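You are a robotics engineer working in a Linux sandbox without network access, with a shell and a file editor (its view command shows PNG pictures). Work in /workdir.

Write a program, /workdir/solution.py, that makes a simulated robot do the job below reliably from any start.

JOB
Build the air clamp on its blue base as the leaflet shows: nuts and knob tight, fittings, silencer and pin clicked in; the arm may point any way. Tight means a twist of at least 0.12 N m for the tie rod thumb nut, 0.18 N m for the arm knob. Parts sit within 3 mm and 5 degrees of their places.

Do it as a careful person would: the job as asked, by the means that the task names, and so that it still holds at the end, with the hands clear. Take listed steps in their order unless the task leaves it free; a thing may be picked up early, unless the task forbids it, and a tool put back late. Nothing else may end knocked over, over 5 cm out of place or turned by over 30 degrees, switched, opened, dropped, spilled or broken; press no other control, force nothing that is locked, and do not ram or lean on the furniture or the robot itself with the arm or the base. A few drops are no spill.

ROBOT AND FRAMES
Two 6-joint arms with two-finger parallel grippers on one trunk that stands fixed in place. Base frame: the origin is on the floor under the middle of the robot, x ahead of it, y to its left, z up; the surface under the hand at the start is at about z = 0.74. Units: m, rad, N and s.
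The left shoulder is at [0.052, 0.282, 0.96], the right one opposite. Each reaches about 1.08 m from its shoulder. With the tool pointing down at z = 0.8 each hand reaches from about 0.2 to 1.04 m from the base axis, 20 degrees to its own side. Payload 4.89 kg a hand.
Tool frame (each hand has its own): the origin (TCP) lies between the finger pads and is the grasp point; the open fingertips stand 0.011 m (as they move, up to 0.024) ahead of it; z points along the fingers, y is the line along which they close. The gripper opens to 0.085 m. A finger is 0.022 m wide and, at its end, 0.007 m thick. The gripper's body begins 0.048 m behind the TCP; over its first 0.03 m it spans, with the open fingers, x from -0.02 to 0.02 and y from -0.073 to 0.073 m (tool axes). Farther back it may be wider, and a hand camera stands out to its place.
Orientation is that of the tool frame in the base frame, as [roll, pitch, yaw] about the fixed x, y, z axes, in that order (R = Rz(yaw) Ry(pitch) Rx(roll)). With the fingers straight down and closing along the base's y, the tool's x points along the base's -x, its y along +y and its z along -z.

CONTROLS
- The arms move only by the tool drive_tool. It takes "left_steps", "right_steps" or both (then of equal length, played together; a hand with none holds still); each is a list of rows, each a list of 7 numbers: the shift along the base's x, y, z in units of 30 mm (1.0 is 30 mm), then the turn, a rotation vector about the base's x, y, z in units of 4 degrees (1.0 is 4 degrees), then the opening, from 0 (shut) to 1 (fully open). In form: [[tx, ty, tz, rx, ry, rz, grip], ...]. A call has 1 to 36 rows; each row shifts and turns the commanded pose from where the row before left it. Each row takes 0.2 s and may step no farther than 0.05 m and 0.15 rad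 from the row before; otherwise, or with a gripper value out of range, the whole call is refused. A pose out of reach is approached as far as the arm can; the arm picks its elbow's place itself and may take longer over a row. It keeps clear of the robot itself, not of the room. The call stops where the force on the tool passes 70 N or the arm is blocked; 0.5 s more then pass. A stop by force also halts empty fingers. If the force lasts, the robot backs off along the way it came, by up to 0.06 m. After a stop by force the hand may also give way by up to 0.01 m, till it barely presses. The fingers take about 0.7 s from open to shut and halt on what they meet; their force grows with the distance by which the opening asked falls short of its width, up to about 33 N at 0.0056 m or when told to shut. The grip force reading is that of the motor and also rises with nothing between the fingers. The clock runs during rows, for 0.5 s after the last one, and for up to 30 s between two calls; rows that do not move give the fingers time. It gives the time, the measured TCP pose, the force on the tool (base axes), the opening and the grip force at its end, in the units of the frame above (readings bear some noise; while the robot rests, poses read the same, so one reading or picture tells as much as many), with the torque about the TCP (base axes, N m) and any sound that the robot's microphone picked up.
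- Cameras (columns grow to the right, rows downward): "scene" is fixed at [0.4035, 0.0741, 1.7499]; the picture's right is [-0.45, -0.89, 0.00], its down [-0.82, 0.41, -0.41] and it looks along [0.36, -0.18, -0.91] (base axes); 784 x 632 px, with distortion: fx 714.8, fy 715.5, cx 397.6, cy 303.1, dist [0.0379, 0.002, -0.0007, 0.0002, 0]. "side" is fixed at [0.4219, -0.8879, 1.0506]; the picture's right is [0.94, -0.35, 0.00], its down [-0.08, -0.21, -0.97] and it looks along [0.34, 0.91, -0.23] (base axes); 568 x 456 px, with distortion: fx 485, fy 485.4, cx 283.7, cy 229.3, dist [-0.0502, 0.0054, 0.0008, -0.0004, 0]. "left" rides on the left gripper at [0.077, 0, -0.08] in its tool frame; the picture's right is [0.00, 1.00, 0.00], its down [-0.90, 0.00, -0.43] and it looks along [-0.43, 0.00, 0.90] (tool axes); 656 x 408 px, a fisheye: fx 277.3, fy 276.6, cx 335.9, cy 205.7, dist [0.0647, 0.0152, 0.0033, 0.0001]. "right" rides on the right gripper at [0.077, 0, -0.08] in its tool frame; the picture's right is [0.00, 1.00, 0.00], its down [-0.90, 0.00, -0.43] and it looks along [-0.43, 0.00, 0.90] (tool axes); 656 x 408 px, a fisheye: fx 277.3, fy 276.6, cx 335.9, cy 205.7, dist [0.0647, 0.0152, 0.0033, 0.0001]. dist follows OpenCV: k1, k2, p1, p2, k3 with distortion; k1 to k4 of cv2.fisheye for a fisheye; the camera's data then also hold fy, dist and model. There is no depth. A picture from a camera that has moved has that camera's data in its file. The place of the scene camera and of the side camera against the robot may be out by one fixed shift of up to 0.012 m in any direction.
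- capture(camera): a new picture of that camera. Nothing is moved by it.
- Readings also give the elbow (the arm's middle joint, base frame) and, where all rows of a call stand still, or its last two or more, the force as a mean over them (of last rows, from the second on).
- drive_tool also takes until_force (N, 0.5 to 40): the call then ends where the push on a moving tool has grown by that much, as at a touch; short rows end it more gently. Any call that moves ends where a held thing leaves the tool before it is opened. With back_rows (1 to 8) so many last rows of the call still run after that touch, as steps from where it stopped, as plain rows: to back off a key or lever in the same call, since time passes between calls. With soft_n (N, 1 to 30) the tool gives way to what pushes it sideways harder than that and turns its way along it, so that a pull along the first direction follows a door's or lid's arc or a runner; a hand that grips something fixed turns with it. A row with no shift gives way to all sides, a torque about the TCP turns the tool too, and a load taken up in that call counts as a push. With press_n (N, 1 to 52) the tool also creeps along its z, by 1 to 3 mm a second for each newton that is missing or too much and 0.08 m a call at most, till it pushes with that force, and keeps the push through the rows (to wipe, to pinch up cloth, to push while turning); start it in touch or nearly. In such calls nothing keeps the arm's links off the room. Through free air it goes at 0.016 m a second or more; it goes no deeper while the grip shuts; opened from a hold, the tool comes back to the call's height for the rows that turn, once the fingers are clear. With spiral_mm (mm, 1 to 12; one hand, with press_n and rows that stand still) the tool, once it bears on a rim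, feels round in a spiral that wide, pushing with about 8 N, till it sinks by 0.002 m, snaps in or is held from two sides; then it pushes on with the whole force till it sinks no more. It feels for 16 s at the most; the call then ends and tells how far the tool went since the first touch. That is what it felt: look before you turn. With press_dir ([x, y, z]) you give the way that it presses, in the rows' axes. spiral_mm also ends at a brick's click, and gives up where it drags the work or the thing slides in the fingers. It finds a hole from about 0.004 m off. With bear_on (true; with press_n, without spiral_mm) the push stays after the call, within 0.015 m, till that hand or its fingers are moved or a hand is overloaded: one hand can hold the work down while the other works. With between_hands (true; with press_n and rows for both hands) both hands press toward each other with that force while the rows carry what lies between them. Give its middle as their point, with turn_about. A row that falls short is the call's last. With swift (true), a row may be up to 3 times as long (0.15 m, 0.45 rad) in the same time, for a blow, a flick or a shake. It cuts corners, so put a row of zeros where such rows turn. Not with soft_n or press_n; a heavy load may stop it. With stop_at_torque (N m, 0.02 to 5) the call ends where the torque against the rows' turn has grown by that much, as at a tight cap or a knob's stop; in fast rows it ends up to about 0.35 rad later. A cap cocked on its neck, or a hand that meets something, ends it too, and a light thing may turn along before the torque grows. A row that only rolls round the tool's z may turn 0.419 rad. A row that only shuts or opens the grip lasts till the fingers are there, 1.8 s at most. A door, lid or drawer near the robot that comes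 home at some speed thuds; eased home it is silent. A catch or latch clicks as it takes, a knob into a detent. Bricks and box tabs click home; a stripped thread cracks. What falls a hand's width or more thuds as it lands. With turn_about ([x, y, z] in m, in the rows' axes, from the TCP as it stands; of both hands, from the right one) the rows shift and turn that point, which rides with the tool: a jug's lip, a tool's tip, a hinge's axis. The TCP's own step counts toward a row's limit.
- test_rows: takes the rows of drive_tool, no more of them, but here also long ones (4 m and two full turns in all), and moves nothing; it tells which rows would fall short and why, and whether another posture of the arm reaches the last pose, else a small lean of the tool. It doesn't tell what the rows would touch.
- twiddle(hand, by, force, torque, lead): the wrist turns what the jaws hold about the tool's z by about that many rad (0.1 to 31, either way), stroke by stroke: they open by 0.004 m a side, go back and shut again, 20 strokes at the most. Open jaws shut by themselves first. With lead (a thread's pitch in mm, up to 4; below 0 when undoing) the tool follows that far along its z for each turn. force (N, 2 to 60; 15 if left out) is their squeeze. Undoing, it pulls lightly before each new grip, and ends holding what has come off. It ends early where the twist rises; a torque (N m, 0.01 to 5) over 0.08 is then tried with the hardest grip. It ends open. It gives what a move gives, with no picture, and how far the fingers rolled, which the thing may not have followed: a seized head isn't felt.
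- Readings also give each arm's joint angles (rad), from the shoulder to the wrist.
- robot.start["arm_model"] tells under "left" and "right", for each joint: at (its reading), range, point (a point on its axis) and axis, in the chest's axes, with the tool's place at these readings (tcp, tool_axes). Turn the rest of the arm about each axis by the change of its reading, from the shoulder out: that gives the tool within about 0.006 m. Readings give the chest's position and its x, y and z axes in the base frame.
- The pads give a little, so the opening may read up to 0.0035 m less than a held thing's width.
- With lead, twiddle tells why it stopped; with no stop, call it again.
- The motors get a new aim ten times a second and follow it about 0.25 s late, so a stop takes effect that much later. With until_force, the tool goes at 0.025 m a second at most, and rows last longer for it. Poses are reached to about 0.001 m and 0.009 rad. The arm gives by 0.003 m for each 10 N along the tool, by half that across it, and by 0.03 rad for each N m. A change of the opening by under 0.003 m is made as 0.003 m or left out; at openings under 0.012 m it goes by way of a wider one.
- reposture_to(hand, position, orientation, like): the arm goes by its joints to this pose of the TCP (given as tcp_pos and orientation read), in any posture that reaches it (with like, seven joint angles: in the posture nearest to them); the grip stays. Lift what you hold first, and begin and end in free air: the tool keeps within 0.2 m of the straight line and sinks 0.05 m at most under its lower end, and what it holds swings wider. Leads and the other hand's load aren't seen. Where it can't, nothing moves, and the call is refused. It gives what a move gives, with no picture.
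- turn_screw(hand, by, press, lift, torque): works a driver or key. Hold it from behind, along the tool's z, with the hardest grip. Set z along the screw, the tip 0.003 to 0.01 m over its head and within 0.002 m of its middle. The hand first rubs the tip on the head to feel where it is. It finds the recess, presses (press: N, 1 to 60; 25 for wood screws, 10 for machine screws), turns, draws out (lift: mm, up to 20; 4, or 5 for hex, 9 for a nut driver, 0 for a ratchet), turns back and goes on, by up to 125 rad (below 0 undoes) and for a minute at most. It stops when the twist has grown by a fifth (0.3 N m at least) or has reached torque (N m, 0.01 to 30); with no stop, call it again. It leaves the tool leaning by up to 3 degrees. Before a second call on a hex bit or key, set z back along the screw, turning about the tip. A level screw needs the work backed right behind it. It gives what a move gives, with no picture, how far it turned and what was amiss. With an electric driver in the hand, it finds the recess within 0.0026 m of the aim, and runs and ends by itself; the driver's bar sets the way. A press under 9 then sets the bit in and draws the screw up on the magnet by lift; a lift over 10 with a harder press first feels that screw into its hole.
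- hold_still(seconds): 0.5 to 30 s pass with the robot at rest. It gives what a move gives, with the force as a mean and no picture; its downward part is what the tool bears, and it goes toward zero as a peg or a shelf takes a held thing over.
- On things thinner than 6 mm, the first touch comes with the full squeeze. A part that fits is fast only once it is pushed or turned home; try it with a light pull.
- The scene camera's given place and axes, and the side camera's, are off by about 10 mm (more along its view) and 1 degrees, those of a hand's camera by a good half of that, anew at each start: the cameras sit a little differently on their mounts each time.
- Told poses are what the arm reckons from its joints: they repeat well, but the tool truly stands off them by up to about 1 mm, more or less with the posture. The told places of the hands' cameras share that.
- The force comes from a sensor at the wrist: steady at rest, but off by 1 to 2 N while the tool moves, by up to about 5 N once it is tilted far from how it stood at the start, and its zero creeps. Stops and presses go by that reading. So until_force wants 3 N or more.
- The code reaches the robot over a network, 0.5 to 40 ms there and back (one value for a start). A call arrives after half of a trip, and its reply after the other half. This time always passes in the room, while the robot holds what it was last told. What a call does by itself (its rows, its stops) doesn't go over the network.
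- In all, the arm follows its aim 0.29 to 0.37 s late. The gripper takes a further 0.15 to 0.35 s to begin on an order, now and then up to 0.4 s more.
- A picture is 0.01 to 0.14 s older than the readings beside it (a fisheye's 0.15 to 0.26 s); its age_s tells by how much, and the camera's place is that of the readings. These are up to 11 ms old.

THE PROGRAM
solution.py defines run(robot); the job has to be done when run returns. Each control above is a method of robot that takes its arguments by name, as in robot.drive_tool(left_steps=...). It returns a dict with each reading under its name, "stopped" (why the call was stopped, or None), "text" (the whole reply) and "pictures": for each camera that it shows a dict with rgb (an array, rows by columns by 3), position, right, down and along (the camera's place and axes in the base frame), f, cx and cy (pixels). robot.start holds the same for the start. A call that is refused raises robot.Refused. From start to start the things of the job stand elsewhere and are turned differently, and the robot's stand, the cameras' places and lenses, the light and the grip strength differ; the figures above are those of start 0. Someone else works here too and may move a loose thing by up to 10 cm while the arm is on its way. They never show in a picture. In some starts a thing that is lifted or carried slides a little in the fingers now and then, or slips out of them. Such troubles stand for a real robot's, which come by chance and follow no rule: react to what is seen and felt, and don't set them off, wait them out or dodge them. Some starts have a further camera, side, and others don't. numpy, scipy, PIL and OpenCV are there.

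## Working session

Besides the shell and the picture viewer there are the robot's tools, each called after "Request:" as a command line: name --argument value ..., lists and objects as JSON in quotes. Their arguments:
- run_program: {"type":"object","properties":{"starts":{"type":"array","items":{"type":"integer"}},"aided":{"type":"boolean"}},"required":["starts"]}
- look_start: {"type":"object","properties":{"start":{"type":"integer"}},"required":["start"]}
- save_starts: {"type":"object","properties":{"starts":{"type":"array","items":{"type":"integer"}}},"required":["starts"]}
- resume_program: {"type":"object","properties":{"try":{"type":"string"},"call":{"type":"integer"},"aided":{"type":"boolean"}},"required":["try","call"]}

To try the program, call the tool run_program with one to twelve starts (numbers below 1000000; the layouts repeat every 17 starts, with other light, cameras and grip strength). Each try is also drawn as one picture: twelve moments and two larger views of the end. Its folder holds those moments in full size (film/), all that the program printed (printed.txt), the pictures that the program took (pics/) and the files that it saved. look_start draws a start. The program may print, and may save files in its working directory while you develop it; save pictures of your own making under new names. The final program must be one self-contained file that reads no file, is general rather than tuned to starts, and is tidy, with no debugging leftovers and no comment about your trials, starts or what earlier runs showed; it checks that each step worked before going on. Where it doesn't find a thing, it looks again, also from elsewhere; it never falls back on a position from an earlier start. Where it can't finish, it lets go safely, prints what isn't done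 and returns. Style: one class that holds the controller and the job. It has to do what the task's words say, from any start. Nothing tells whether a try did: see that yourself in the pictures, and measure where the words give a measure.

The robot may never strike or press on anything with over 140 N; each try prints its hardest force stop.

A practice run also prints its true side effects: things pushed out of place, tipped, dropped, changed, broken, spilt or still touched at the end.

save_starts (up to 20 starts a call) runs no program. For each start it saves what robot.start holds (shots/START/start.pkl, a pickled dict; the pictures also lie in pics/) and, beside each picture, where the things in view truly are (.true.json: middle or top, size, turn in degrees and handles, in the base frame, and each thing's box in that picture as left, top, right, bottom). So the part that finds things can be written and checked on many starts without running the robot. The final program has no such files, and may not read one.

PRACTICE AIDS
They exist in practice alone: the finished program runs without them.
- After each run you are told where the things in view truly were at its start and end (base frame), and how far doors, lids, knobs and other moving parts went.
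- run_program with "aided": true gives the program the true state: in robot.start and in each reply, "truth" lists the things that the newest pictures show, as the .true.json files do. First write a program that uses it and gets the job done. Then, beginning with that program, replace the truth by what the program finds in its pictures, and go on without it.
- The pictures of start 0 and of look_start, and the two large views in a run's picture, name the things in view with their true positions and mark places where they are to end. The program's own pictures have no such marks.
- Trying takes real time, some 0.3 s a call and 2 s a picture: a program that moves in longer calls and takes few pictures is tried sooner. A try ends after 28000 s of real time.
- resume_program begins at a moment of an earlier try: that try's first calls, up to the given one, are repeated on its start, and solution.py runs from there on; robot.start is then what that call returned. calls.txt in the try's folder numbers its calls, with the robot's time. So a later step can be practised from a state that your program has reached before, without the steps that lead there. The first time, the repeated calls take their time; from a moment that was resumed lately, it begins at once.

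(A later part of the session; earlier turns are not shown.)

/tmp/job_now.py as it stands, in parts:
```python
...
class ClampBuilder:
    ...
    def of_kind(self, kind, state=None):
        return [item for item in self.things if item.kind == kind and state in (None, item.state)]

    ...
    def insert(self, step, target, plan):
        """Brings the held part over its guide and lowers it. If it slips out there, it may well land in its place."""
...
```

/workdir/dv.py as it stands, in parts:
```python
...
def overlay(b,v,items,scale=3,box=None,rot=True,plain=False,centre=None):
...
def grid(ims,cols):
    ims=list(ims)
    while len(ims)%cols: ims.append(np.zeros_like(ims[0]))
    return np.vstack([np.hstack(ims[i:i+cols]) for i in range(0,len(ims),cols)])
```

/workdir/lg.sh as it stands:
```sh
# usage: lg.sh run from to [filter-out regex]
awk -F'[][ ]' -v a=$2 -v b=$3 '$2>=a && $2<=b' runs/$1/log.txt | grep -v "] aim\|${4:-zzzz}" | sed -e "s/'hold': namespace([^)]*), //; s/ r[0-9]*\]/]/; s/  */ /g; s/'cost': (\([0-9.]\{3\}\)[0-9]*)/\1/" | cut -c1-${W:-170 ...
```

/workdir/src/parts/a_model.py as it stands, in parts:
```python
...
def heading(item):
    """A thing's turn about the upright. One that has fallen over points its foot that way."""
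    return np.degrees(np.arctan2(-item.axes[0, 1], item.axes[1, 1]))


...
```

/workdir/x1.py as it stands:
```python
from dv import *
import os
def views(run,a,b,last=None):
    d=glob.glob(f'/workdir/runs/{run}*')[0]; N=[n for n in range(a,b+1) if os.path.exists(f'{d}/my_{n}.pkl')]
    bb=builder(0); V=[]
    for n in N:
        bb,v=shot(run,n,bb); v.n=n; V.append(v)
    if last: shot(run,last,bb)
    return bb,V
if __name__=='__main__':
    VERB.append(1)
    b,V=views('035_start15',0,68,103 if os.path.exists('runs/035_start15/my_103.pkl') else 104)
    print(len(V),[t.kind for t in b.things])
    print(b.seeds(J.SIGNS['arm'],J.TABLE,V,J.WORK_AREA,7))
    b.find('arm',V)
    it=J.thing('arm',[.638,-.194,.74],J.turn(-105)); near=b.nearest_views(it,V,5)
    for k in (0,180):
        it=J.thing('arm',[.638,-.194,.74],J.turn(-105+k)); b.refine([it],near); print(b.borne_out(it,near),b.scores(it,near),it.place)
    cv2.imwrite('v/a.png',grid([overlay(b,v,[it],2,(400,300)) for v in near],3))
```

Request:
run_program --starts '[32,33,34,35,36,37,38,39,40,41]' --aided true

```text
start 32: the program ran to its end; ended at 1765 s after 761 calls; force stops 0; side effects: none; picture: runs/039_start32/film.png
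truly, at the start (base frame, m): cylinder gasket middle [0.81, 0.35, 0.755], turned -88.0 degrees; cylinder gasket middle [0.9, 0.347, 0.755], turned -95.0 degrees; buffer ring middle [0.935, 0.277, 0.744], turned -116.0 degrees; buffer ring middle [0.71, 0.355, 0.744], turned 111.0 degrees; cylinder barrel middle [0.855, 0.193, 0.765], turned 170.0 degrees; piston rod middle [0.97, 0.214, 0.8], turned 14.0 degrees; piston ring middle [0.737, 0.285, 0.744], turned -86.0 degrees; cylinder head middle [0.683, 0.134, 0.749], turned 90.0 degrees; rod bush middle [0.802, -0.11, 0.752], turned -155.0 degrees; rod wiper middle [0.879, -0.176, 0.744], turned -29.0 degrees; clamp arm middle [0.638, -0.194, 0.747], turned -105.0 degrees; tie rod thumb nut middle [0.823, -0.157, 0.751], turned 162.0 degrees; tie rod thumb nut middle [0.966, -0.158, 0.751], turned 27.0 degrees; tie rod thumb nut middle [0.949, -0.002, 0.751], turned 165.0 degrees; tie rod thumb nut middle [0.871, -0.324, 0.751], turned 31.0 degrees; arm knob middle [0.984, -0.05, 0.749], turned -82.0 degrees
truly, at the end (base frame, m): cylinder gasket middle [0.864, 0.04, 0.82], turned -90.0 degrees; cylinder gasket middle [0.863, 0.04, 0.767], turned 90.0 degrees; buffer ring middle [0.864, 0.04, 0.8], turned -171.0 degrees; buffer ring middle [0.864, 0.04, 0.77], turned 42.0 degrees; cylinder barrel middle [0.864, 0.04, 0.794], turned 90.0 degrees; piston rod middle [0.864, 0.04, 0.834], turned -18.0 degrees; piston ring middle [0.864, 0.04, 0.792], turned -135.0 degrees; cylinder head middle [0.863, 0.041, 0.831], turned 90.0 degrees; rod bush middle [0.864, 0.04, 0.836], turned -146.0 degrees; rod wiper middle [0.864, 0.04, 0.852], turned 4.0 degrees; clamp arm middle [0.858, 0.011, 0.875], turned -102.0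 degrees; tie rod thumb nut middle [0.883, 0.004, 0.851], turned -124.0 degrees; tie rod thumb nut middle [0.883, 0.076, 0.851], turned 27.0 degrees; tie rod thumb nut middle [0.845, 0.076, 0.851], turned 42.0 degrees; tie rod thumb nut middle [0.845, 0.004, 0.851], turned 49.0 degrees; arm knob middle [0.864, 0.039, 0.891], turned 166.0 degrees
2 111 TROUBLE the barrel slipped out of the fingers
4 158 TROUBLE the piston ring slipped out of the fingers
6 215 TROUBLE the gasket is not in its seat
7 248 TROUBLE the head slipped out of the fingers
11 367 TROUBLE the nut slipped out of the fingers
15 582 TROUBLE the knob slipped out of the fingers
The air clamp is built.
calls 761 real 2624 cpu 191

start 33: the program ran to its end; ended at 2160 s after 953 calls; force stops 0; side effects: none; picture: runs/039_start33/film.png
truly, at the start (base frame, m): cylinder gasket middle [0.815, 0.201, 0.755], turned -89.0 degrees; cylinder gasket middle [0.903, 0.195, 0.755], turned -90.0 degrees; buffer ring middle [0.625, 0.072, 0.744], turned -47.0 degrees; buffer ring middle [0.773, 0.11, 0.744], turned -84.0 degrees; cylinder barrel middle [0.727, 0.006, 0.765], turned 91.0 degrees; piston rod middle [0.639, -0.03, 0.8], turned 77.0 degrees; piston ring middle [0.755, 0.281, 0.744], turned -92.0 degrees; cylinder head middle [0.866, 0.057, 0.749], turned -120.0 degrees; rod bush middle [0.986, -0.048, 0.752], turned -53.0 degrees; rod wiper middle [0.72, -0.237, 0.744], turned 101.0 degrees; clamp arm middle [0.66, -0.298, 0.747], turned -67.0 degrees; tie rod thumb nut middle [0.808, -0.28, 0.751], turned 47.0 degrees; tie rod thumb nut middle [0.863, -0.308, 0.751], turned 141.0 degrees; tie rod thumb nut middle [0.719, -0.545, 0.751], turned 62.0 degrees; tie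 rod thumb nut middle [0.882, -0.469, 0.751], turned 102.0 degrees; arm knob middle [0.738, -0.173, 0.749], turned 52.0 degrees
truly, at the end (base frame, m): cylinder gasket middle [0.864, -0.11, 0.82], turned -91.0 degrees; cylinder gasket middle [0.864, -0.11, 0.767], turned -90.0 degrees; buffer ring middle [0.864, -0.111, 0.8], turned -115.0 degrees; buffer ring middle [0.864, -0.111, 0.77], turned -42.0 degrees; cylinder barrel middle [0.865, -0.111, 0.794], turned 90.0 degrees; piston rod middle [0.864, -0.11, 0.834], turned 3.0 degrees; piston ring middle [0.864, -0.111, 0.792], turned 178.0 degrees; cylinder head middle [0.864, -0.11, 0.831], turned -90.0 degrees; rod bush middle [0.864, -0.11, 0.836], turned -21.0 degrees; rod wiper middle [0.864, -0.11, 0.852], turned -109.0 degrees; clamp arm middle [0.86, -0.081, 0.875], turned 99.0 degrees; tie rod thumb nut middle [0.845, -0.146, 0.851], turned 62.0 degrees; tie rod thumb nut middle [0.883, -0.147, 0.851], turned 93.0 degrees; tie rod thumb nut middle [0.845, -0.074, 0.851], turned 23.0 degrees; tie rod thumb nut middle [0.883, -0.075, 0.851], turned 128.0 degrees; arm knob middle [0.864, -0.11, 0.891], turned -58.0 degrees
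0 80 TROUBLE the buffer ring slipped out of the fingers
0 94 TROUBLE the fingers missed the buffer ring
1 133 TROUBLE the gasket slipped out of the fingers
5 211 TROUBLE the buffer ring slipped out of the fingers
6 240 TROUBLE the fingers missed the gasket
6 255 TROUBLE the fingers missed the gasket
7 295 TROUBLE the head slipped out of the fingers
9 342 TROUBLE the wiper slipped out of the fingers
16 699 TROUBLE the silencer slipped out of the fingers
17 811 TROUBLE the fitting slipped out of the fingers
19 898 TROUBLE the pin slipped out of the fingers
The air clamp is built.
calls 953 real 3029 cpu 259

start 34: the program ran to its end; ended at 2041 s after 844 calls; force stops 0; side effects: none; picture: runs/039_start34/film.png
truly, at the start (base frame, m): cylinder gasket middle [0.825, 0.247, 0.755], turned -92.0 degrees; cylinder gasket middle [0.903, 0.245, 0.755], turned -90.0 degrees; buffer ring middle [0.736, 0.09, 0.744], turned -37.0 degrees; buffer ring middle [0.63, 0.153, 0.744], turned 147.0 degrees; cylinder barrel middle [0.958, 0.075, 0.765], turned 2.0 degrees; piston rod middle [0.707, 0.227, 0.8], turned -149.0 degrees; piston ring middle [0.705, 0.35, 0.744], turned -165.0 degrees; cylinder head middle [0.853, 0.108, 0.749], turned -98.0 degrees; rod bush middle [0.664, -0.24, 0.752], turned 20.0 degrees; rod wiper middle [0.987, -0.031, 0.744], turned -34.0 degrees; clamp arm middle [0.797, -0.211, 0.747], turned -179.0 degrees; tie rod thumb nut middle [0.931, -0.275, 0.751], turned 171.0 degrees; tie rod thumb nut middle [0.631, -0.3, 0.751], turned 36.0 degrees; tie rod thumb nut middle [0.886, -0.211, 0.751], turned 114.0 degrees; tie rod thumb nut middle [0.663, -0.033, 0.751], turned 170.0 degrees; arm knob middle [0.804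, -0.463, 0.749], turned 21.0 degrees
truly, at the end (base frame, m): cylinder gasket middle [0.862, -0.06, 0.82], turned -88.0 degrees; cylinder gasket middle [0.862, -0.06, 0.767], turned -89.0 degrees; buffer ring middle [0.862, -0.06, 0.77], turned 14.0 degrees; buffer ring middle [0.862, -0.06, 0.8], turned 117.0 degrees; cylinder barrel middle [0.862, -0.06, 0.794], turned -88.0 degrees; piston rod middle [0.862, -0.06, 0.834], turned -179.0 degrees; piston ring middle [0.862, -0.06, 0.792], turned 165.0 degrees; cylinder head middle [0.862, -0.06, 0.831], turned -89.0 degrees; rod bush middle [0.862, -0.06, 0.836], turned 35.0 degrees; rod wiper middle [0.862, -0.059, 0.852], turned -81.0 degrees; clamp arm middle [0.858, -0.03, 0.875], turned 97.0 degrees; tie rod thumb nut middle [0.842, -0.024, 0.851], turned 79.0 degrees; tie rod thumb nut middle [0.843, -0.096, 0.851], turned 39.0 degrees; tie rod thumb nut middle [0.881, -0.095, 0.851], turned 69.0 degrees; tie rod thumb nut middle [0.88, -0.023, 0.851], turned 172.0 degrees; arm knob middle [0.862, -0.059, 0.891], turned -75.0 degrees
5 156 TROUBLE the buffer ring slipped out of the fingers
10 251 TROUBLE the nut is not where it was
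11 322 TROUBLE the nut slipped out of the fingers
17 650 TROUBLE the fitting slipped out of the fingers
19 798 TROUBLE the pin slipped out of the fingers
The air clamp is built.
calls 844 real 2941 cpu 312

start 35: the program ran to its end; ended at 2673 s after 1085 calls; force stops 1, the hardest at 78 N; side effects: none; picture: runs/039_start35/film.png
truly, at the start (base frame, m): cylinder gasket middle [0.815, 0.345, 0.755], turned -90.0 degrees; cylinder gasket middle [0.903, 0.345, 0.755], turned -90.0 degrees; buffer ring middle [0.744, 0.342, 0.744], turned 173.0 degrees; buffer ring middle [0.642, 0.314, 0.744], turned 91.0 degrees; cylinder barrel middle [0.973, 0.146, 0.765], turned -90.0 degrees; piston rod middle [0.71, 0.235, 0.8], turned 62.0 degrees; piston ring middle [0.96, 0.258, 0.744], turned 150.0 degrees; cylinder head middle [0.823, 0.221, 0.749], turned 53.0 degrees; rod bush middle [0.93, -0.118, 0.752], turned 53.0 degrees; rod wiper middle [0.798, -0.091, 0.744], turned 89.0 degrees; clamp arm middle [0.682, 0.107, 0.747], turned 24.0 degrees; tie rod thumb nut middle [0.748, -0.063, 0.751], turned 18.0 degrees; tie rod thumb nut middle [0.668, -0.357, 0.751], turned -120.0 degrees; tie rod thumb nut middle [0.912, -0.2, 0.751], turned -14.0 degrees; tie rod thumb nut middle [0.706, -0.057, 0.751], turned 63.0 degrees; arm knob middle [0.655, -0.07, 0.749], turned -26.0 degrees
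truly, at the end (base frame, m): cylinder gasket middle [0.862, 0.042, 0.767], turned 90.0 degrees; cylinder gasket middle [0.862, 0.042, 0.82], turned -89.0 degrees; buffer ring middle [0.862, 0.042, 0.8], turned 66.0 degrees; buffer ring middle [0.862, 0.042, 0.77], turned -95.0 degrees; cylinder barrel middle [0.862, 0.042, 0.794], turned -89.0 degrees; piston rod middle [0.862, 0.042, 0.834], turned -19.0 degrees; piston ring middle [0.862, 0.042, 0.792], turned 63.0 degrees; cylinder head middle [0.862, 0.041, 0.831], turned 90.0 degrees; rod bush middle [0.862, 0.041, 0.836], turned 79.0 degrees; rod wiper middle [0.862, 0.041, 0.852], turned 146.0 degrees; clamp arm middle [0.856, 0.013, 0.875], turned -103.0 degrees; tie rod thumb nut middle [0.843, 0.006, 0.851], turned 78.0 degrees; tie rod thumb nut middle [0.88, 0.078, 0.851], turned -108.0 degrees; tie rod thumb nut middle [0.881, 0.006, 0.851], turned 27.0 degrees; tie rod thumb nut middle [0.842, 0.078, 0.851], turned -162.0 degrees; arm knob middle [0.862, 0.041, 0.891], turned -135.0 degrees
0 79 TROUBLE the buffer ring slipped out of the fingers
4 158 TROUBLE the piston ring slipped out of the fingers
7 229 TROUBLE the head slipped out of the fingers
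9 290 TROUBLE the wiper slipped out of the fingers
10 319 TROUBLE the nut slipped out of the fingers
11 390 TROUBLE the nut slipped out of the fingers
13 558 TROUBLE the nut is not where it was
13 582 TROUBLE the nut slipped out of the fingers
13 599 TROUBLE the nut is not where it was
13 634 TROUBLE the nut slipped out of the fingers
13 660 TROUBLE the fingers missed the nut
13 711 TROUBLE the nut is upside down
14 820 TROUBLE the arm slipped out of the fingers
14 845 TROUBLE the arm slipped out of the fingers
15 890 TROUBLE the knob slipped out of the fingers
16 987 TROUBLE the silencer slipped out of the fingers
The air clamp is built.
calls 1085 real 3421 cpu 471

start 36: the program ran to its end; ended at 2043 s after 792 calls; force stops 0; side effects: none; picture: runs/039_start36/film.png
truly, at the start (base frame, m): cylinder gasket middle [0.813, 0.197, 0.755], turned -97.0 degrees; cylinder gasket middle [0.906, 0.19, 0.755], turned -94.0 degrees; buffer ring middle [0.715, 0.246, 0.744], turned 103.0 degrees; buffer ring middle [0.736, 0.159, 0.744], turned 39.0 degrees; cylinder barrel middle [1.034, 0.213, 0.765], turned 141.0 degrees; piston rod middle [0.831, -0.005, 0.8], turned 101.0 degrees; piston ring middle [0.686, 0.022, 0.744], turned 178.0 degrees; cylinder head middle [0.65, 0.104, 0.749], turned -174.0 degrees; rod bush middle [0.691, -0.164, 0.752], turned 17.0 degrees; rod wiper middle [0.913, -0.246, 0.744], turned -149.0 degrees; clamp arm middle [0.752, -0.236, 0.747], turned -36.0 degrees; tie rod thumb nut middle [0.836, 0.111, 0.751], turned -7.0 degrees; tie rod thumb nut middle [0.657, -0.205, 0.751], turned -96.0 degrees; tie rod thumb nut middle [0.641, -0.477, 0.751], turned -160.0 degrees; tie rod thumb nut middle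 [0.907, -0.415, 0.751], turned -85.0 degrees; arm knob middle [0.643, -0.304, 0.749], turned 163.0 degrees
truly, at the end (base frame, m): cylinder gasket middle [0.865, -0.111, 0.767], turned -90.0 degrees; cylinder gasket middle [0.864, -0.111, 0.82], turned 90.0 degrees; buffer ring middle [0.864, -0.11, 0.8], turned 78.0 degrees; buffer ring middle [0.864, -0.111, 0.77], turned 85.0 degrees; cylinder barrel middle [0.865, -0.111, 0.794], turned 90.0 degrees; piston rod middle [0.864, -0.111, 0.834], turned 101.0 degrees; piston ring middle [0.864, -0.111, 0.792], turned 159.0 degrees; cylinder head middle [0.865, -0.11, 0.831], turned -90.0 degrees; rod bush middle [0.864, -0.111, 0.836], turned 22.0 degrees; rod wiper middle [0.864, -0.11, 0.852], turned -135.0 degrees; clamp arm middle [0.752, -0.236, 0.747], turned -36.0 degrees; tie rod thumb nut middle [0.883, -0.074, 0.851], turned -26.0 degrees; tie rod thumb nut middle [0.883, -0.146, 0.851], turned -144.0 degrees; tie rod thumb nut middle [0.73, -0.332, 0.781], turned -169.0 degrees; tie rod thumb nut middle [0.845, -0.146, 0.851], turned -69.0 degrees; arm knob middle [0.643, -0.304, 0.749], turned 163.0 degrees
2 115 TROUBLE the barrel slipped out of the fingers
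2 134 TROUBLE the barrel slipped out of the fingers
5 203 TROUBLE the buffer ring slipped out of the fingers
6 237 TROUBLE the gasket slipped out of the fingers
8 306 TROUBLE the bush slipped out of the fingers
10 364 TROUBLE the nut slipped out of the fingers
11 487 TROUBLE the nut is not where it was
13 613 TROUBLE the nut is not where it was
13 669 TROUBLE the nut is not where it was
13 693 TROUBLE the nut is not where it was
13 716 TROUBLE the nut is not where it was
13 741 TROUBLE the nut is not where it was
13 766 TROUBLE the nut is not where it was
13 789 TROUBLE the nut is not where it was
Stopped, as the nut is not where it was. Not done: nut, arm, knob, silencer, fitting, fitting, pin
calls 792 real 2605 cpu 425

start 37: the program ran to its end; ended at 1974 s after 837 calls; force stops 0; side effects: none; picture: runs/039_start37/film.png
truly, at the start (base frame, m): cylinder gasket middle [0.815, 0.345, 0.755], turned -90.0 degrees; cylinder gasket middle [0.902, 0.34, 0.755], turned -92.0 degrees; buffer ring middle [0.69, 0.363, 0.744], turned -178.0 degrees; buffer ring middle [0.979, 0.41, 0.744], turned -80.0 degrees; cylinder barrel middle [0.943, 0.207, 0.765], turned -169.0 degrees; piston rod middle [0.698, -0.062, 0.8], turned 105.0 degrees; piston ring middle [0.674, 0.25, 0.744], turned 157.0 degrees; cylinder head middle [0.695, 0.137, 0.749], turned -85.0 degrees; rod bush middle [0.843, -0.12, 0.752], turned -52.0 degrees; rod wiper middle [0.657, -0.22, 0.744], turned -26.0 degrees; clamp arm middle [0.891, -0.266, 0.747], turned -147.0 degrees; tie rod thumb nut middle [0.627, -0.045, 0.751], turned -135.0 degrees; tie rod thumb nut middle [0.741, -0.358, 0.751], turned -100.0 degrees; tie rod thumb nut middle [0.703, 0.032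, 0.751], turned -167.0 degrees; tie rod thumb nut middle [1.06, -0.235, 0.751], turned -107.0 degrees; arm knob middle [0.665, -0.283, 0.749], turned 58.0 degrees
truly, at the end (base frame, m): cylinder gasket middle [0.864, 0.04, 0.82], turned -91.0 degrees; cylinder gasket middle [0.864, 0.04, 0.767], turned 90.0 degrees; buffer ring middle [0.864, 0.04, 0.77], turned 102.0 degrees; buffer ring middle [0.863, 0.04, 0.8], turned -134.0 degrees; cylinder barrel middle [0.863, 0.04, 0.794], turned 90.0 degrees; piston rod middle [0.863, 0.039, 0.834], turned 75.0 degrees; piston ring middle [0.863, 0.04, 0.792], turned 100.0 degrees; cylinder head middle [0.863, 0.039, 0.831], turned 89.0 degrees; rod bush middle [0.863, 0.039, 0.836], turned -35.0 degrees; rod wiper middle [0.863, 0.039, 0.852], turned 12.0 degrees; clamp arm middle [0.858, 0.01, 0.875], turned -100.0 degrees; tie rod thumb nut middle [0.844, 0.004, 0.851], turned -98.0 degrees; tie rod thumb nut middle [0.845, 0.076, 0.851], turned -13.0 degrees; tie rod thumb nut middle [0.882, 0.004, 0.851], turned 156.0 degrees; tie rod thumb nut middle [0.883, 0.076, 0.851], turned -78.0 degrees; arm knob middle [0.863, 0.038, 0.891], turned -33.0 degrees
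3 126 TROUBLE the piston rod slipped out of the fingers
5 173 TROUBLE the buffer ring slipped out of the fingers
7 229 TROUBLE the head slipped out of the fingers
12 399 TROUBLE the nut slipped out of the fingers
13 469 TROUBLE the nut is not where it was
15 598 TROUBLE the knob slipped out of the fingers
16 697 TROUBLE the silencer slipped out of the fingers
19 781 TROUBLE the pin is not where it was
The air clamp is built.
calls 837 real 2792 cpu 251

start 38: the program ran to its end; ended at 2818 s after 1067 calls; force stops 0; side effects: ac nut3 on the floor; picture: runs/039_start38/film.png
truly, at the start (base frame, m): cylinder gasket middle [0.815, 0.245, 0.755], turned -90.0 degrees; cylinder gasket middle [0.899, 0.24, 0.755], turned -89.0 degrees; buffer ring middle [0.616, -0.037, 0.744], turned -145.0 degrees; buffer ring middle [0.722, 0.078, 0.744], turned 156.0 degrees; cylinder barrel middle [0.965, 0.118, 0.765], turned 55.0 degrees; piston rod middle [0.648, 0.09, 0.8], turned 145.0 degrees; piston ring middle [0.794, 0.094, 0.744], turned -28.0 degrees; cylinder head middle [0.902, -0.213, 0.749], turned 117.0 degrees; rod bush middle [0.646, -0.152, 0.752], turned -82.0 degrees; rod wiper middle [0.801, -0.276, 0.744], turned -6.0 degrees; clamp arm middle [0.995, -0.095, 0.747], turned -115.0 degrees; tie rod thumb nut middle [0.622, -0.299, 0.751], turned -35.0 degrees; tie rod thumb nut middle [0.709, -0.085, 0.751], turned -121.0 degrees; tie rod thumb nut middle [0.84, -0.44, 0.751], turned -25.0 degrees; tie rod thumb nut middle [0.74, -0.049, 0.751], turned 168.0 degrees; arm knob middle [0.987, -0.249, 0.749], turned 145.0 degrees
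truly, at the end (base frame, m): cylinder gasket middle [0.865, -0.06, 0.82], turned -90.0 degrees; cylinder gasket middle [0.865, -0.06, 0.767], turned -90.0 degrees; buffer ring middle [0.864, -0.061, 0.8], turned -155.0 degrees; buffer ring middle [0.864, -0.06, 0.77], turned -158.0 degrees; cylinder barrel middle [0.864, -0.06, 0.794], turned 90.0 degrees; piston rod middle [0.864, -0.06, 0.834], turned 130.0 degrees; piston ring middle [0.864, -0.06, 0.792], turned -43.0 degrees; cylinder head middle [0.865, -0.06, 0.831], turned 90.0 degrees; rod bush middle [0.864, -0.06, 0.836], turned 179.0 degrees; rod wiper middle [0.864, -0.061, 0.852], turned 39.0 degrees; clamp arm middle [0.995, -0.095, 0.747], turned -115.0 degrees; tie rod thumb nut middle [0.883, -0.024, 0.851], turned 20.0 degrees; tie rod thumb nut middle [0.845, -0.096, 0.851], turned -134.0 degrees; tie rod thumb nut middle [0.883, -0.096, 0.851], turned -60.0 degrees; tie rod thumb nut middle [0.391, -0.039, 0.007], turned 108.0 degrees; arm knob middle [0.987, -0.249, 0.749], turned 145.0 degrees
5 153 TROUBLE the buffer ring slipped out of the fingers
7 214 TROUBLE the head slipped out of the fingers
8 250 TROUBLE the bush slipped out of the fingers
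10 319 TROUBLE the nut slipped out of the fingers
12 450 TROUBLE the nut slipped out of the fingers
12 501 TROUBLE the nut slipped out of the fingers
12 605 TROUBLE the nut is upside down
12 630 TROUBLE the nut is not where it was
12 676 TROUBLE the nut is upside down
13 778 TROUBLE the fingers missed the nut
13 799 TROUBLE the fingers missed the nut
13 827 TROUBLE the fingers missed the nut
13 952 TROUBLE the fingers missed the nut
13 1036 TROUBLE the fingers missed the nut
13 1056 TROUBLE no nut can be taken
13 1064 TROUBLE no nut can be taken
Stopped, as no nut can be taken. Not done: nut, arm, knob, silencer, fitting, fitting, pin
calls 1067 real 3308 cpu 595

start 39: the program ran to its end; ended at 693 s after 259 calls; force stops 0; side effects: none; picture: runs/039_start39/film.png
truly, at the start (base frame, m): cylinder gasket middle [0.815, 0.145, 0.755], turned -90.0 degrees; cylinder gasket middle [0.901, 0.144, 0.755], turned -90.0 degrees; buffer ring middle [0.637, 0.265, 0.744], turned -45.0 degrees; buffer ring middle [1.001, -0.083, 0.744], turned 1.0 degrees; cylinder barrel middle [1.043, 0.12, 0.765], turned -81.0 degrees; piston rod middle [0.704, 0.006, 0.8], turned -161.0 degrees; piston ring middle [0.847, 0.265, 0.744], turned 74.0 degrees; cylinder head middle [0.805, 0.014, 0.749], turned 82.0 degrees; rod bush middle [0.67, -0.574, 0.752], turned 142.0 degrees; rod wiper middle [0.676, -0.339, 0.744], turned 141.0 degrees; clamp arm middle [0.688, -0.207, 0.747], turned -122.0 degrees; tie rod thumb nut middle [0.662, -0.455, 0.751], turned -163.0 degrees; tie rod thumb nut middle [0.726, -0.297, 0.751], turned -19.0 degrees; tie rod thumb nut middle [1.01, -0.199, 0.751], turned 86.0 degrees; tie rod thumb nut middle [0.621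, -0.424, 0.751], turned 20.0 degrees; arm knob middle [0.711, -0.078, 0.749], turned 96.0 degrees
truly, at the end (base frame, m): cylinder gasket middle [0.864, -0.16, 0.767], turned -90.0 degrees; cylinder gasket middle [0.901, 0.144, 0.755], turned -90.0 degrees; buffer ring middle [0.864, -0.16, 0.77], turned 2.0 degrees; buffer ring middle [1.001, -0.083, 0.744], turned 1.0 degrees; cylinder barrel middle [1.034, 0.121, 0.765], turned -90.0 degrees; piston rod middle [0.704, 0.006, 0.8], turned -161.0 degrees; piston ring middle [0.847, 0.265, 0.744], turned 74.0 degrees; cylinder head middle [0.805, 0.014, 0.749], turned 82.0 degrees; rod bush middle [0.67, -0.574, 0.752], turned 142.0 degrees; rod wiper middle [0.676, -0.339, 0.744], turned 141.0 degrees; clamp arm middle [0.688, -0.207, 0.747], turned -122.0 degrees; tie rod thumb nut middle [0.662, -0.455, 0.751], turned -163.0 degrees; tie rod thumb nut middle [0.726, -0.297, 0.751], turned -19.0 degrees; tie rod thumb nut middle [1.01, -0.199, 0.751], turned 86.0 degrees; tie rod thumb nut middle [0.621, -0.424, 0.751], turned 20.0 degrees; arm knob middle [0.711, -0.078, 0.749], turned 96.0 degrees
0 80 TROUBLE the buffer ring slipped out of the fingers
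2 126 TROUBLE the fingers missed the barrel
2 141 TROUBLE the fingers missed the barrel
2 165 TROUBLE the fingers missed the barrel
2 189 TROUBLE the fingers missed the barrel
2 212 TROUBLE the fingers missed the barrel
2 234 TROUBLE the fingers missed the barrel
2 256 TROUBLE the fingers missed the barrel
Stopped, as the fingers missed the barrel. Not done: barrel, piston rod, piston ring, buffer ring, gasket, head, bush, wiper, nut, nut, nut, nut, arm, knob, silencer, fitting, fitting, pin
calls 259 real 758 cpu 110

start 40: the program ran to its end; ended at 1881 s after 819 calls; force stops 0; side effects: none; picture: runs/039_start40/film.png
truly, at the start (base frame, m): cylinder gasket middle [0.818, 0.147, 0.755], turned -94.0 degrees; cylinder gasket middle [0.904, 0.143, 0.755], turned -88.0 degrees; buffer ring middle [0.875, -0.039, 0.744], turned 138.0 degrees; buffer ring middle [1.053, 0.206, 0.744], turned -170.0 degrees; cylinder barrel middle [0.761, -0.02, 0.765], turned 117.0 degrees; piston rod middle [0.804, -0.347, 0.8], turned 158.0 degrees; piston ring middle [0.831, 0.235, 0.744], turned 108.0 degrees; cylinder head middle [0.682, -0.192, 0.749], turned -117.0 degrees; rod bush middle [0.911, -0.381, 0.752], turned -118.0 degrees; rod wiper middle [0.618, -0.47, 0.744], turned 11.0 degrees; clamp arm middle [0.673, -0.306, 0.747], turned -96.0 degrees; tie rod thumb nut middle [1.028, -0.502, 0.751], turned 22.0 degrees; tie rod thumb nut middle [0.799, -0.51, 0.751], turned 22.0 degrees; tie rod thumb nut middle [0.803, -0.454, 0.751], turned 130.0 degrees; tie rod thumb nut middle [1.006, -0.442, 0.751], turned -10.0 degrees; arm knob middle [0.639, -0.419, 0.749], turned 45.0 degrees
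truly, at the end (base frame, m): cylinder gasket middle [0.864, -0.16, 0.767], turned -90.0 degrees; cylinder gasket middle [0.864, -0.161, 0.82], turned -90.0 degrees; buffer ring middle [0.864, -0.161, 0.77], turned -163.0 degrees; buffer ring middle [0.864, -0.161, 0.8], turned 98.0 degrees; cylinder barrel middle [0.864, -0.16, 0.794], turned -90.0 degrees; piston rod middle [0.864, -0.161, 0.834], turned -179.0 degrees; piston ring middle [0.864, -0.161, 0.792], turned -127.0 degrees; cylinder head middle [0.864, -0.161, 0.831], turned -91.0 degrees; rod bush middle [0.864, -0.16, 0.836], turned -102.0 degrees; rod wiper middle [0.864, -0.16, 0.852], turned 38.0 degrees; clamp arm middle [0.861, -0.132, 0.875], turned 97.0 degrees; tie rod thumb nut middle [0.845, -0.124, 0.851], turned 3.0 degrees; tie rod thumb nut middle [0.883, -0.196, 0.851], turned -12.0 degrees; tie rod thumb nut middle [0.845, -0.196, 0.851], turned -179.0 degrees; tie rod thumb nut middle [0.883, -0.124, 0.851], turned 0.0 degrees; arm knob middle [0.864, -0.16, 0.891], turned -33.0 degrees
1 94 TROUBLE the gasket slipped out of the fingers
4 159 TROUBLE the piston ring slipped out of the fingers
4 172 TROUBLE the fingers met something over the piston ring
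4 194 TROUBLE the fingers met something over the piston ring
5 235 TROUBLE the buffer ring slipped out of the fingers
8 303 TROUBLE the bush slipped out of the fingers
10 350 TROUBLE the nut slipped out of the fingers
15 608 TROUBLE the knob slipped out of the fingers
18 742 TROUBLE the fitting is not in its hole
The air clamp is built.
calls 819 real 2680 cpu 232

start 41: the program ran to its end; ended at 2113 s after 871 calls; force stops 0; side effects: none; picture: runs/039_start41/film.png
truly, at the start (base frame, m): cylinder gasket middle [0.813, 0.347, 0.755], turned -94.0 degrees; cylinder gasket middle [0.903, 0.349, 0.755], turned -91.0 degrees; buffer ring middle [0.818, 0.259, 0.744], turned -100.0 degrees; buffer ring middle [0.676, 0.354, 0.744], turned 121.0 degrees; cylinder barrel middle [0.987, 0.292, 0.765], turned -81.0 degrees; piston rod middle [0.89, 0.434, 0.8], turned 91.0 degrees; piston ring middle [0.777, 0.17, 0.744], turned 176.0 degrees; cylinder head middle [0.736, 0.079, 0.749], turned 77.0 degrees; rod bush middle [0.65, -0.295, 0.752], turned 9.0 degrees; rod wiper middle [0.658, 0.055, 0.744], turned 30.0 degrees; clamp arm middle [0.746, -0.05, 0.747], turned 87.0 degrees; tie rod thumb nut middle [0.929, 0.183, 0.751], turned -24.0 degrees; tie rod thumb nut middle [0.625, -0.142, 0.751], turned 103.0 degrees; tie rod thumb nut middle [0.935, -0.202, 0.751], turned 113.0 degrees; tie rod thumb nut middle [0.88, -0.152, 0.751], turned 33.0 degrees; arm knob middle [0.866, -0.253, 0.749], turned 33.0 degrees
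truly, at the end (base frame, m): cylinder gasket middle [0.865, 0.04, 0.767], turned 90.0 degrees; cylinder gasket middle [0.864, 0.04, 0.82], turned -90.0 degrees; buffer ring middle [0.864, 0.04, 0.77], turned 142.0 degrees; buffer ring middle [0.865, 0.04, 0.8], turned 120.0 degrees; cylinder barrel middle [0.865, 0.039, 0.794], turned -90.0 degrees; piston rod middle [0.865, 0.039, 0.834], turned 71.0 degrees; piston ring middle [0.865, 0.04, 0.792], turned -172.0 degrees; cylinder head middle [0.864, 0.039, 0.831], turned 90.0 degrees; rod bush middle [0.865, 0.039, 0.836], turned 57.0 degrees; rod wiper middle [0.865, 0.039, 0.852], turned 53.0 degrees; clamp arm middle [0.858, 0.011, 0.875], turned -103.0 degrees; tie rod thumb nut middle [0.883, 0.004, 0.851], turned -69.0 degrees; tie rod thumb nut middle [0.845, 0.004, 0.851], turned 149.0 degrees; tie rod thumb nut middle [0.883, 0.076, 0.851], turned 125.0 degrees; tie rod thumb nut middle [0.845, 0.076, 0.851], turned -1.0 degrees; arm knob middle [0.865, 0.039, 0.891], turned -53.0 degrees
0 79 TROUBLE the buffer ring slipped out of the fingers
2 128 TROUBLE the barrel slipped out of the fingers
7 223 TROUBLE the head slipped out of the fingers
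9 274 TROUBLE the wiper slipped out of the fingers
14 535 TROUBLE the arm slipped out of the fingers
16 658 TROUBLE the silencer slipped out of the fingers
17 715 TROUBLE the fitting slipped out of the fingers
18 761 TROUBLE the left hand has no free way
18 767 TROUBLE the fitting is not where it was
18 828 TROUBLE the right hand has no free way
18 838 TROUBLE the right hand has no free way
18 848 TROUBLE the right hand has no free way
18 858 TROUBLE the right hand has no free way
18 868 TROUBLE the right hand has no free way
Stopped, as the right hand has no free way. Not done: fitting, pin
calls 871 real 2962 cpu 306
```

```bash
cd /workdir; echo 39; W=220 ./lg.sh 039_start39 116 168 "fallen"; echo 35; grep -n "70 N\|force" runs/039_start35/log.txt | cut -c1-200 | head; echo 41; W=240 ./lg.sh 039_start41 745 840
```

```text
39
[118 279s] follow base 1 [-0.024 0.223 -0. ] -0.05 2.19
[118 279s] truth-est (([ 0.201, -0.116, 0. ]), -90.0, 0)
[118 279s] seated gasket -2.00 3.38
[118 279s] === STEP 2 barrel MB 337
[118 279s] plan barrel [1.042 0.12 0.74 ] 9.44 left take [ 1.03 0.149 0.798 -170.699 -28. ] put [ 0.857 -0.129 0.827 -179.997 -28. ] 0 aside -0.03
[122 295s] confirm barrel 2.93 [ 0.127 -0.024 0. ] 9.25
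[125 300s] gripped barrel 31.70 29.40
[126 300s] LOST barrel [1.042 0.12 0.74 ] [([1.041, 0.119, 0.765], -82.0, 0)]
[126 300s] TROUBLE the fingers missed the barrel
[135 322s] plan barrel [1.041 0.119 0.74 ] 10.14 left take [ 1.03 0.149 0.798 -172.163 -28. ] put [ 0.857 -0.129 0.827 -179.997 -28. ] 0 aside -0.03
[137 337s] confirm barrel 3.01 [ 0.27 -0.241 -0. ] 8.07
[140 342s] gripped barrel 31.40 29.40
[141 342s] LOST barrel [1.041 0.119 0.74 ] [([1.041, 0.119, 0.765], -82.0, 0)]
[141 342s] TROUBLE the fingers missed the barrel
[157 395s] follow base 3 [-0.012 0.049 -0. ] -0.09 2.76
[157 395s] plan barrel [1.04 0.119 0.74 ] 11.43 left take [ 1.029 0.149 0.798 -172.488 -28. ] put [ 0.857 -0.129 0.827 -179.997 -28. ] 0 aside -0.03
[161 410s] confirm barrel 3.02 [-0.047 -0.157 -0. ] 7.75
[164 415s] gripped barrel 31.70 29.40
[165 415s] LOST barrel [1.04 0.119 0.74 ] [([1.039, 0.119, 0.765], -84.0, 0)]
[165 415s] TROUBLE the fingers missed the barrel
35
260:[512 1231s r1654] press 4 {'spiral_mm': 2} 0.70 None True
311:[633 1594s r2119] CALL drive_tool stopped in row 3 (right hand): the force on the tool passed its limit at 78 N (the readings are from after the stop); th None
41
[745 1761s] truth-est None
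[745 1761s] slide fitting 0.33 0.18
[747 1763s] touch fitting [ 0.508 -0.248 0.203] [-0.6, 0.9, 1.1] 0
[751 1773s] top fitting -0.06 left [ 0.814 0.074 0.812 -0.031 0. ]
[752 1776s] press 20 {} 17.90 None False
[753 1777s] pressed [ 0.253 -0.478 -0.256]
[754 1779s] CALL drive_tool snap
[754 1779s] press 26 {} 14.40 snap False
[755 1780s] pressed [-0.047 -0.378 -1.056]
[758 1783s] follow head 1 [-0.481 -0.085 0. ] 1.10 2.50
[758 1783s] === STEP 18 fitting MB 341
[758 1783s] plan fitting [0.825 0.041 0.779] 9.88 left take [ 0.79 0.042 0.789 -182.837 -58. ] put None 0 aside 0.00
[761 1797s] confirm fitting 0.82 [-3.436 -1.74 -0. ] -12.21
[761 1797s] route -1
[761 1797s] TROUBLE the left hand has no free way
[763 1801s] plan fitting [0.821 0.039 0.779] 6.74 left take [ 0.791 0.046 0.792 -12.21 42. ] put None 0 aside 0.00
[766 1814s] confirm fitting 0.36 [ 5.786 -2.64 -0. ] -13.05
[767 1814s] LOST fitting [0.821 0.039 0.779] []
[767 1814s] TROUBLE the fitting is not where it was
[769 1817s] route -0.00
[775 1832s] fallen fitting [((0.41), ([807., 74., 786.]), 11)]
[781 1863s] fallen fitting [(0.59, ([797., 59., 780.]), 101), ((0.42), ([805., 40., 764.]), 178)]
[814 1932s] fallen fitting [(0.44, ([1023., -44., 765.]), 177), ((0.44), ([1019., -19., 777.]), 10), ((0.38), ([1058., 18., 846.]), 89), (0.35, ([1028., -181., 768.]), 175)]
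[820 1970s] fallen fitting [((0.71), ([1020., -19., 775.]), 4), (0.43, ([1024., -45., 766.]), 170)]
[826 1986s] follow head 3 [ 0.122 -0.774 0. ] -0.10 1.93
[826 1986s] plan fitting [ 1.021 -0.018 0.748] 9.11 right take [ 1.011 -0.02 0.785 9.78 38. ] put None 0 aside 0.00
[828 1996s] confirm fitting 0.81 [-0.112 -0.251 0. ] -0.04
[828 1996s] route -0.01
[828 1996s] TROUBLE the right hand has no free way
[836 2014s] follow head 3 [ 0.332 -0.843 0. ] -0.13 2.13
[836 2014s] plan fitting [ 1.021 -0.018 0.748] 9.11 right take [ 1.011 -0.02 0.785 9.78 38. ] put None 0 aside 0.00
[838 2022s] confirm fitting 0.93 [0.259 0.154 0. ] -0.15
[838 2022s] route -0.01
[838 2022s] TROUBLE the right hand has no free way
```

```bash
cd /workdir && W=240 ./lg.sh 039_start41 705 745; echo 35; W=240 ./lg.sh 039_start35 550 715 "follow\|truth-est\|slide"; ls runs/039_start41/my_7[0-9][0-9].png | tr '\n' ' ' | sed 's/runs.039_start41.my_//g'
```

```text
[706 1638s] confirm fitting 1.82 [-0.354 -0.155 0. ] -0.00
[709 1643s] gripped fitting 14.80 15.00
[710 1643s] truth-est None
[710 1643s] slide fitting 0.45 1.37
[711 1644s] FORCED DROP fitting 14 25
[713 1650s] CALL drive_tool thud
[715 1651s] LOST fitting [0.795 0.007 0.851] []
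[715 1651s] TROUBLE the fitting slipped out of the fingers
[723 1668s] fallen fitting [((0.68), ([798., 42., 768.]), 102), (0.49, ([797., 5., 772.]), 101)]
[729 1698s] fallen fitting [(0.54, ([797., 33., 781.]), 90)]
[735 1721s] fallen fitting [((0.77), ([798., 42., 773.]), 102), (0.52, ([797., 6., 776.]), 101), ((0.44), ([843., -10., 846.]), 92)]
[735 1721s] plan fitting [ 0.724 -0.21 0.761] 1.81 left take [ 0.72 -0.208 0.799 -30. 10. ] put [ 0.809 0.075 0.796 -15.031 10. ] 0 aside 0.00
[738 1748s] confirm fitting 1.66 [-0.736 0.397 -0. ] -0.00
[741 1753s] gripped fitting 14.80 15.00
[742 1753s] truth-est None
[742 1753s] slide fitting 0.33 0.73
[745 1761s] truth-est None
[745 1761s] slide fitting 0.33 0.18
35
[551 1336s] CALL drive_tool stopped in row 27 (left hand): the torque grew by the amount asked; the commanded pose is now the measured one None
[551 1336s] tighten [0.0, -0.03, -0.13] 16.79 14.80 stopped in row 27 (left hand): the torque grew by the amount asked; the commanded pose is now the measured one
[555 1340s] === STEP 13 nut MB 340
[555 1340s] plan nut [ 0.579 -0.22 0.748] 3.87 left take [ 0.58 -0.193 0.767 -90.907 30. ] put None 0 aside 0.00
[557 1348s] confirm nut 0.43 [-2.555 -6.001 0. ] -90.21
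[558 1348s] LOST nut [ 0.579 -0.22 0.748] [([0.843, 0.005, 0.851], 78.0, 0), ([0.88, 0.078, 0.851], -108.0, 0), ([0.881, 0.006, 0.851], 27.0, 0), ([0.838, -0.268, 0.747], 14.0, 90)]
[558 1348s] TROUBLE the nut is not where it was
[567 1373s] fallen nut [(0.96, ([ 710., -314., 778.]), 96), (0.83, ([ 724., -142., 760.]), 93), (0.62, ([ 592., -364., 748.]), 90), (0.53, ([592., -82., 748.]), 90)]
[573 1411s] fallen nut [(1.41, ([ 722., -323., 748.]), 90), (0.81, ([ 742., -316., 765.]), 99)]
[573 1411s] plan nut [ 0.733 -0.324 0.748] 12.33 right take [ 0.722 -0.331 0.767 87.548 3. ] put None 0 aside 0.00
[575 1424s] confirm nut 0.99 [ 1.072 -0.457 0. ] 0.87
[578 1429s] gripped nut 21.80 21.80
[580 1431s] set down nut [ 0.796 -0.107 0.768 90.467 0. ] [-1. -0.012 -0. ] 0
[581 1432s] CALL drive_tool stopped in row 1 (right hand): the held thing left the tool; the commanded pose is now the measured one None
[582 1432s] LOST nut [ 0.734 -0.324 0.769] [([0.843, 0.005, 0.851], 78.0, 0), ([0.88, 0.078, 0.851], -108.0, 0), ([0.881, 0.006, 0.851], 27.0, 0), ([0.838, -0.268, 0.747], 14.0, 90)]
[582 1432s] TROUBLE the nut slipped out of the fingers
[590 1450s] confirm silencer 2.05 [0.122 0.344 0. ] -5.05
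[590 1450s] confirm fitting 2.13 [ 0.055 -0.021 -0. ] 0.00
[590 1450s] confirm pin 1.98 [ 0.28 0.27 -0. ] -0.00
[590 1450s] fallen nut [(1.73, ([ 719., -166., 774.]), 92), (1.16, ([ 696., -177., 773.]), 93), (1.03, ([ 569., -263., 748.]), 90), (0.78, ([ 839., -267., 748.]), 90)]
[596 1479s] plan nut [ 0.729 -0.167 0.775] 5.07 right take [ 0.702 -0.165 0.793 -5.236 34. ] put None 0 aside 0.00
[598 1484s] confirm nut 0.10 [ 5.068 -0.336 0. ] -1.27
[599 1484s] LOST nut [ 0.729 -0.167 0.775] [([0.843, 0.005, 0.851], 78.0, 0), ([0.88, 0.078, 0.851], -108.0, 0), ([0.881, 0.006, 0.851], 27.0, 0), ([0.838, -0.268, 0.747], 14.0, 90)]
[599 1484s] TROUBLE the nut is not where it was
[607 1500s] confirm fitting 2.21 [-0.174 0.237 -0. ] -0.00
[607 1500s] confirm fitting 2.32 [-0.079 -0.09 -0. ] -0.00
[607 1500s] fallen nut [(1.09, ([660., -88., 760.]), 91), (0.63, ([ 748., -292., 772.]), 99), ((0.48), ([ 751., -325., 748.]), 90), (0.38, ([ 838., -262., 751.]), 0)]
[613 1530s] fallen nut [(0.4, ([653., -77., 771.]), 3)]
[619 1550s] fallen nut [((1.21), ([ 723., -322., 747.]), 90), (0.54, ([ 749., -259., 770.]), 97), (0.44, ([ 749., -307., 767.]), 94), (0.41, ([ 769., -282., 748.]), 90)]
[625 1574s] plan nut [ 0.734 -0.322 0.747] 13.78 right take [ 0.723 -0.334 0.766 90.413 14. ] put None 0 aside 0.00
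[627 1585s] confirm nut 0.61 [-0.024 0.462 0. ] 1.15
[630 1590s] gripped nut 23.70 21.80
[632 1592s] set down nut [ 0.796 -0.107 0.77 90.467 0. ] [-1. -0.005 0.002] 0
[633 1594s] CALL drive_tool stopped in row 3 (right hand): the force on the tool passed its limit at 78 N (the readings are from after the stop); th None
[634 1594s] LOST nut [ 0.733 -0.321 0.751] [([0.843, 0.005, 0.851], 78.0, 0), ([0.88, 0.078, 0.851], -108.0, 0), ([0.881, 0.006, 0.851], 27.0, 0), ([0.838, -0.268, 0.747], 14.0, 90)]
[634 1594s] TROUBLE the nut slipped out of the fingers
[642 1612s] confirm silencer 2.16 [-0.104 0.275 -0. ] -0.92
[642 1612s] confirm fitting 2.10 [-0.055 -0.11 -0. ] 0.00
[642 1612s] confirm pin 1.92 [ 0.143 0.349 -0. ] -0.00
[642 1612s] fallen nut [(1.38, ([ 726., -189., 783.]), 91), (1.19, ([ 567., -261., 748.]), 90), (1.07, ([ 695., -176., 776.]), 92), (0.69, ([ 836., -268., 748.]), 90)]
[648 1644s] fallen nut [((1.46), ([ 722., -143., 753.]), 95), (0.92, ([ 747., -180., 779.]), 103), (0.76, ([ 748., -229., 776.]), 102)]
[654 1666s] plan nut [ 0.733 -0.143 0.754] 14.66 right take [ 0.722 -0.136 0.773 89.085 0. ] put None 0 aside 0.00
[656 1678s] confirm nut 2.35 [ 1.494 -0.266 -0. ] -1.80
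[659 1683s] gripped nut 0.00 21.80
[660 1683s] LOST nut [ 0.734 -0.143 0.754] [([0.843, 0.005, 0.851], 78.0, 0), ([0.88, 0.078, 0.851], -108.0, 0), ([0.881, 0.006, 0.851], 27.0, 0), ([0.838, -0.268, 0.747], 14.0, 90)]
[660 1683s] TROUBLE the fingers missed the nut
[668 1701s] confirm fitting 2.21 [ 0.014 -0.219 -0. ] -0.00
[668 1701s] fallen nut [(1.14, ([656., -75., 764.]), 90), (1.07, ([ 840., -267., 748.]), 90), (0.65, ([ 746., -142., 746.]), 96)]
[674 1736s] fallen nut [(0.44, ([655., -74., 770.]), 8)]
[680 1758s] fallen nut [(1.29, ([ 839., -267., 748.]), 90)]
[686 1776s] plan nut [ 0.841 -0.278 0.748] 4.06 right take [ 0.835 -0.252 0.767 -75.975 30. ] put None 0 aside 0.00
[689 1785s] confirm nut 2.21 [ 0.091 -0.372 -0. ] -75.50
[692 1790s] gripped nut 14.80 15.70
[694 1791s] set down nut [ 0.805 -0.118 0.767 -59.533 -60. ] [0. 0. 1.] 0
[698 1803s] plan nut [ 0.795 -0.1 0.74 ] 0.52 left take [ 0.795 -0.1 0.775 -29.533 0. ] put [ 0.842 0.078 0.881 -29.533 0. ] 0 aside 0.00
[701 1817s] confirm nut 1.57 [ 0.923 -0.352 0. ] -59.53
[704 1822s] gripped nut 15.50 15.70
[710 1832s] touch nut [-0.082 -0.317 -6. ] [0.9, -0.1, 1.5] 0
[711 1834s] TROUBLE the nut is upside down
[711 1834s] set down nut [ 0.795 0.175 0.775 -14.533 0. ] [ 0. -0. -1.] 0
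704.png 706.png 710.png 719.png 721.png 723.png 725.png 727.png 729.png 731.png 733.png 735.png 738.png 742.png 745.png 758.png 761.png 766.png 771.png 773.png 775.png 777.png 779.png 781.png 783.png 785.png 787.png 789.png 791.png 793.png 795.png 797.png 
```

```bash
cd /workdir && cat > /tmp/q4.py <<'E'
import sys; sys.path.insert(0,'/workdir')
from dv import *
from x1 import views
b,V=views('039_start35',660,689,675 if 0 else None)
print([v.n for v in V])
rack=b.of_kind('fitting rack')[0]; print(rack.place,J.heading(rack))
ims=[]
for v in V:
    if v.n in (664,666,668): ims.append(overlay(b,v,b.things,2)[100:700,150:1150])
v=V[-1]; ims.append(overlay(b,v,b.things,2)[100:700,150:1150])
cv2.imwrite('v/a.png',grid(ims,2))
E
python /tmp/q4.py
```

```text
[664, 666, 668, 670, 672, 674, 676, 678, 680, 682, 684, 686, 689]
[ 0.724 -0.229  0.74 ] 90.0483454986396
```

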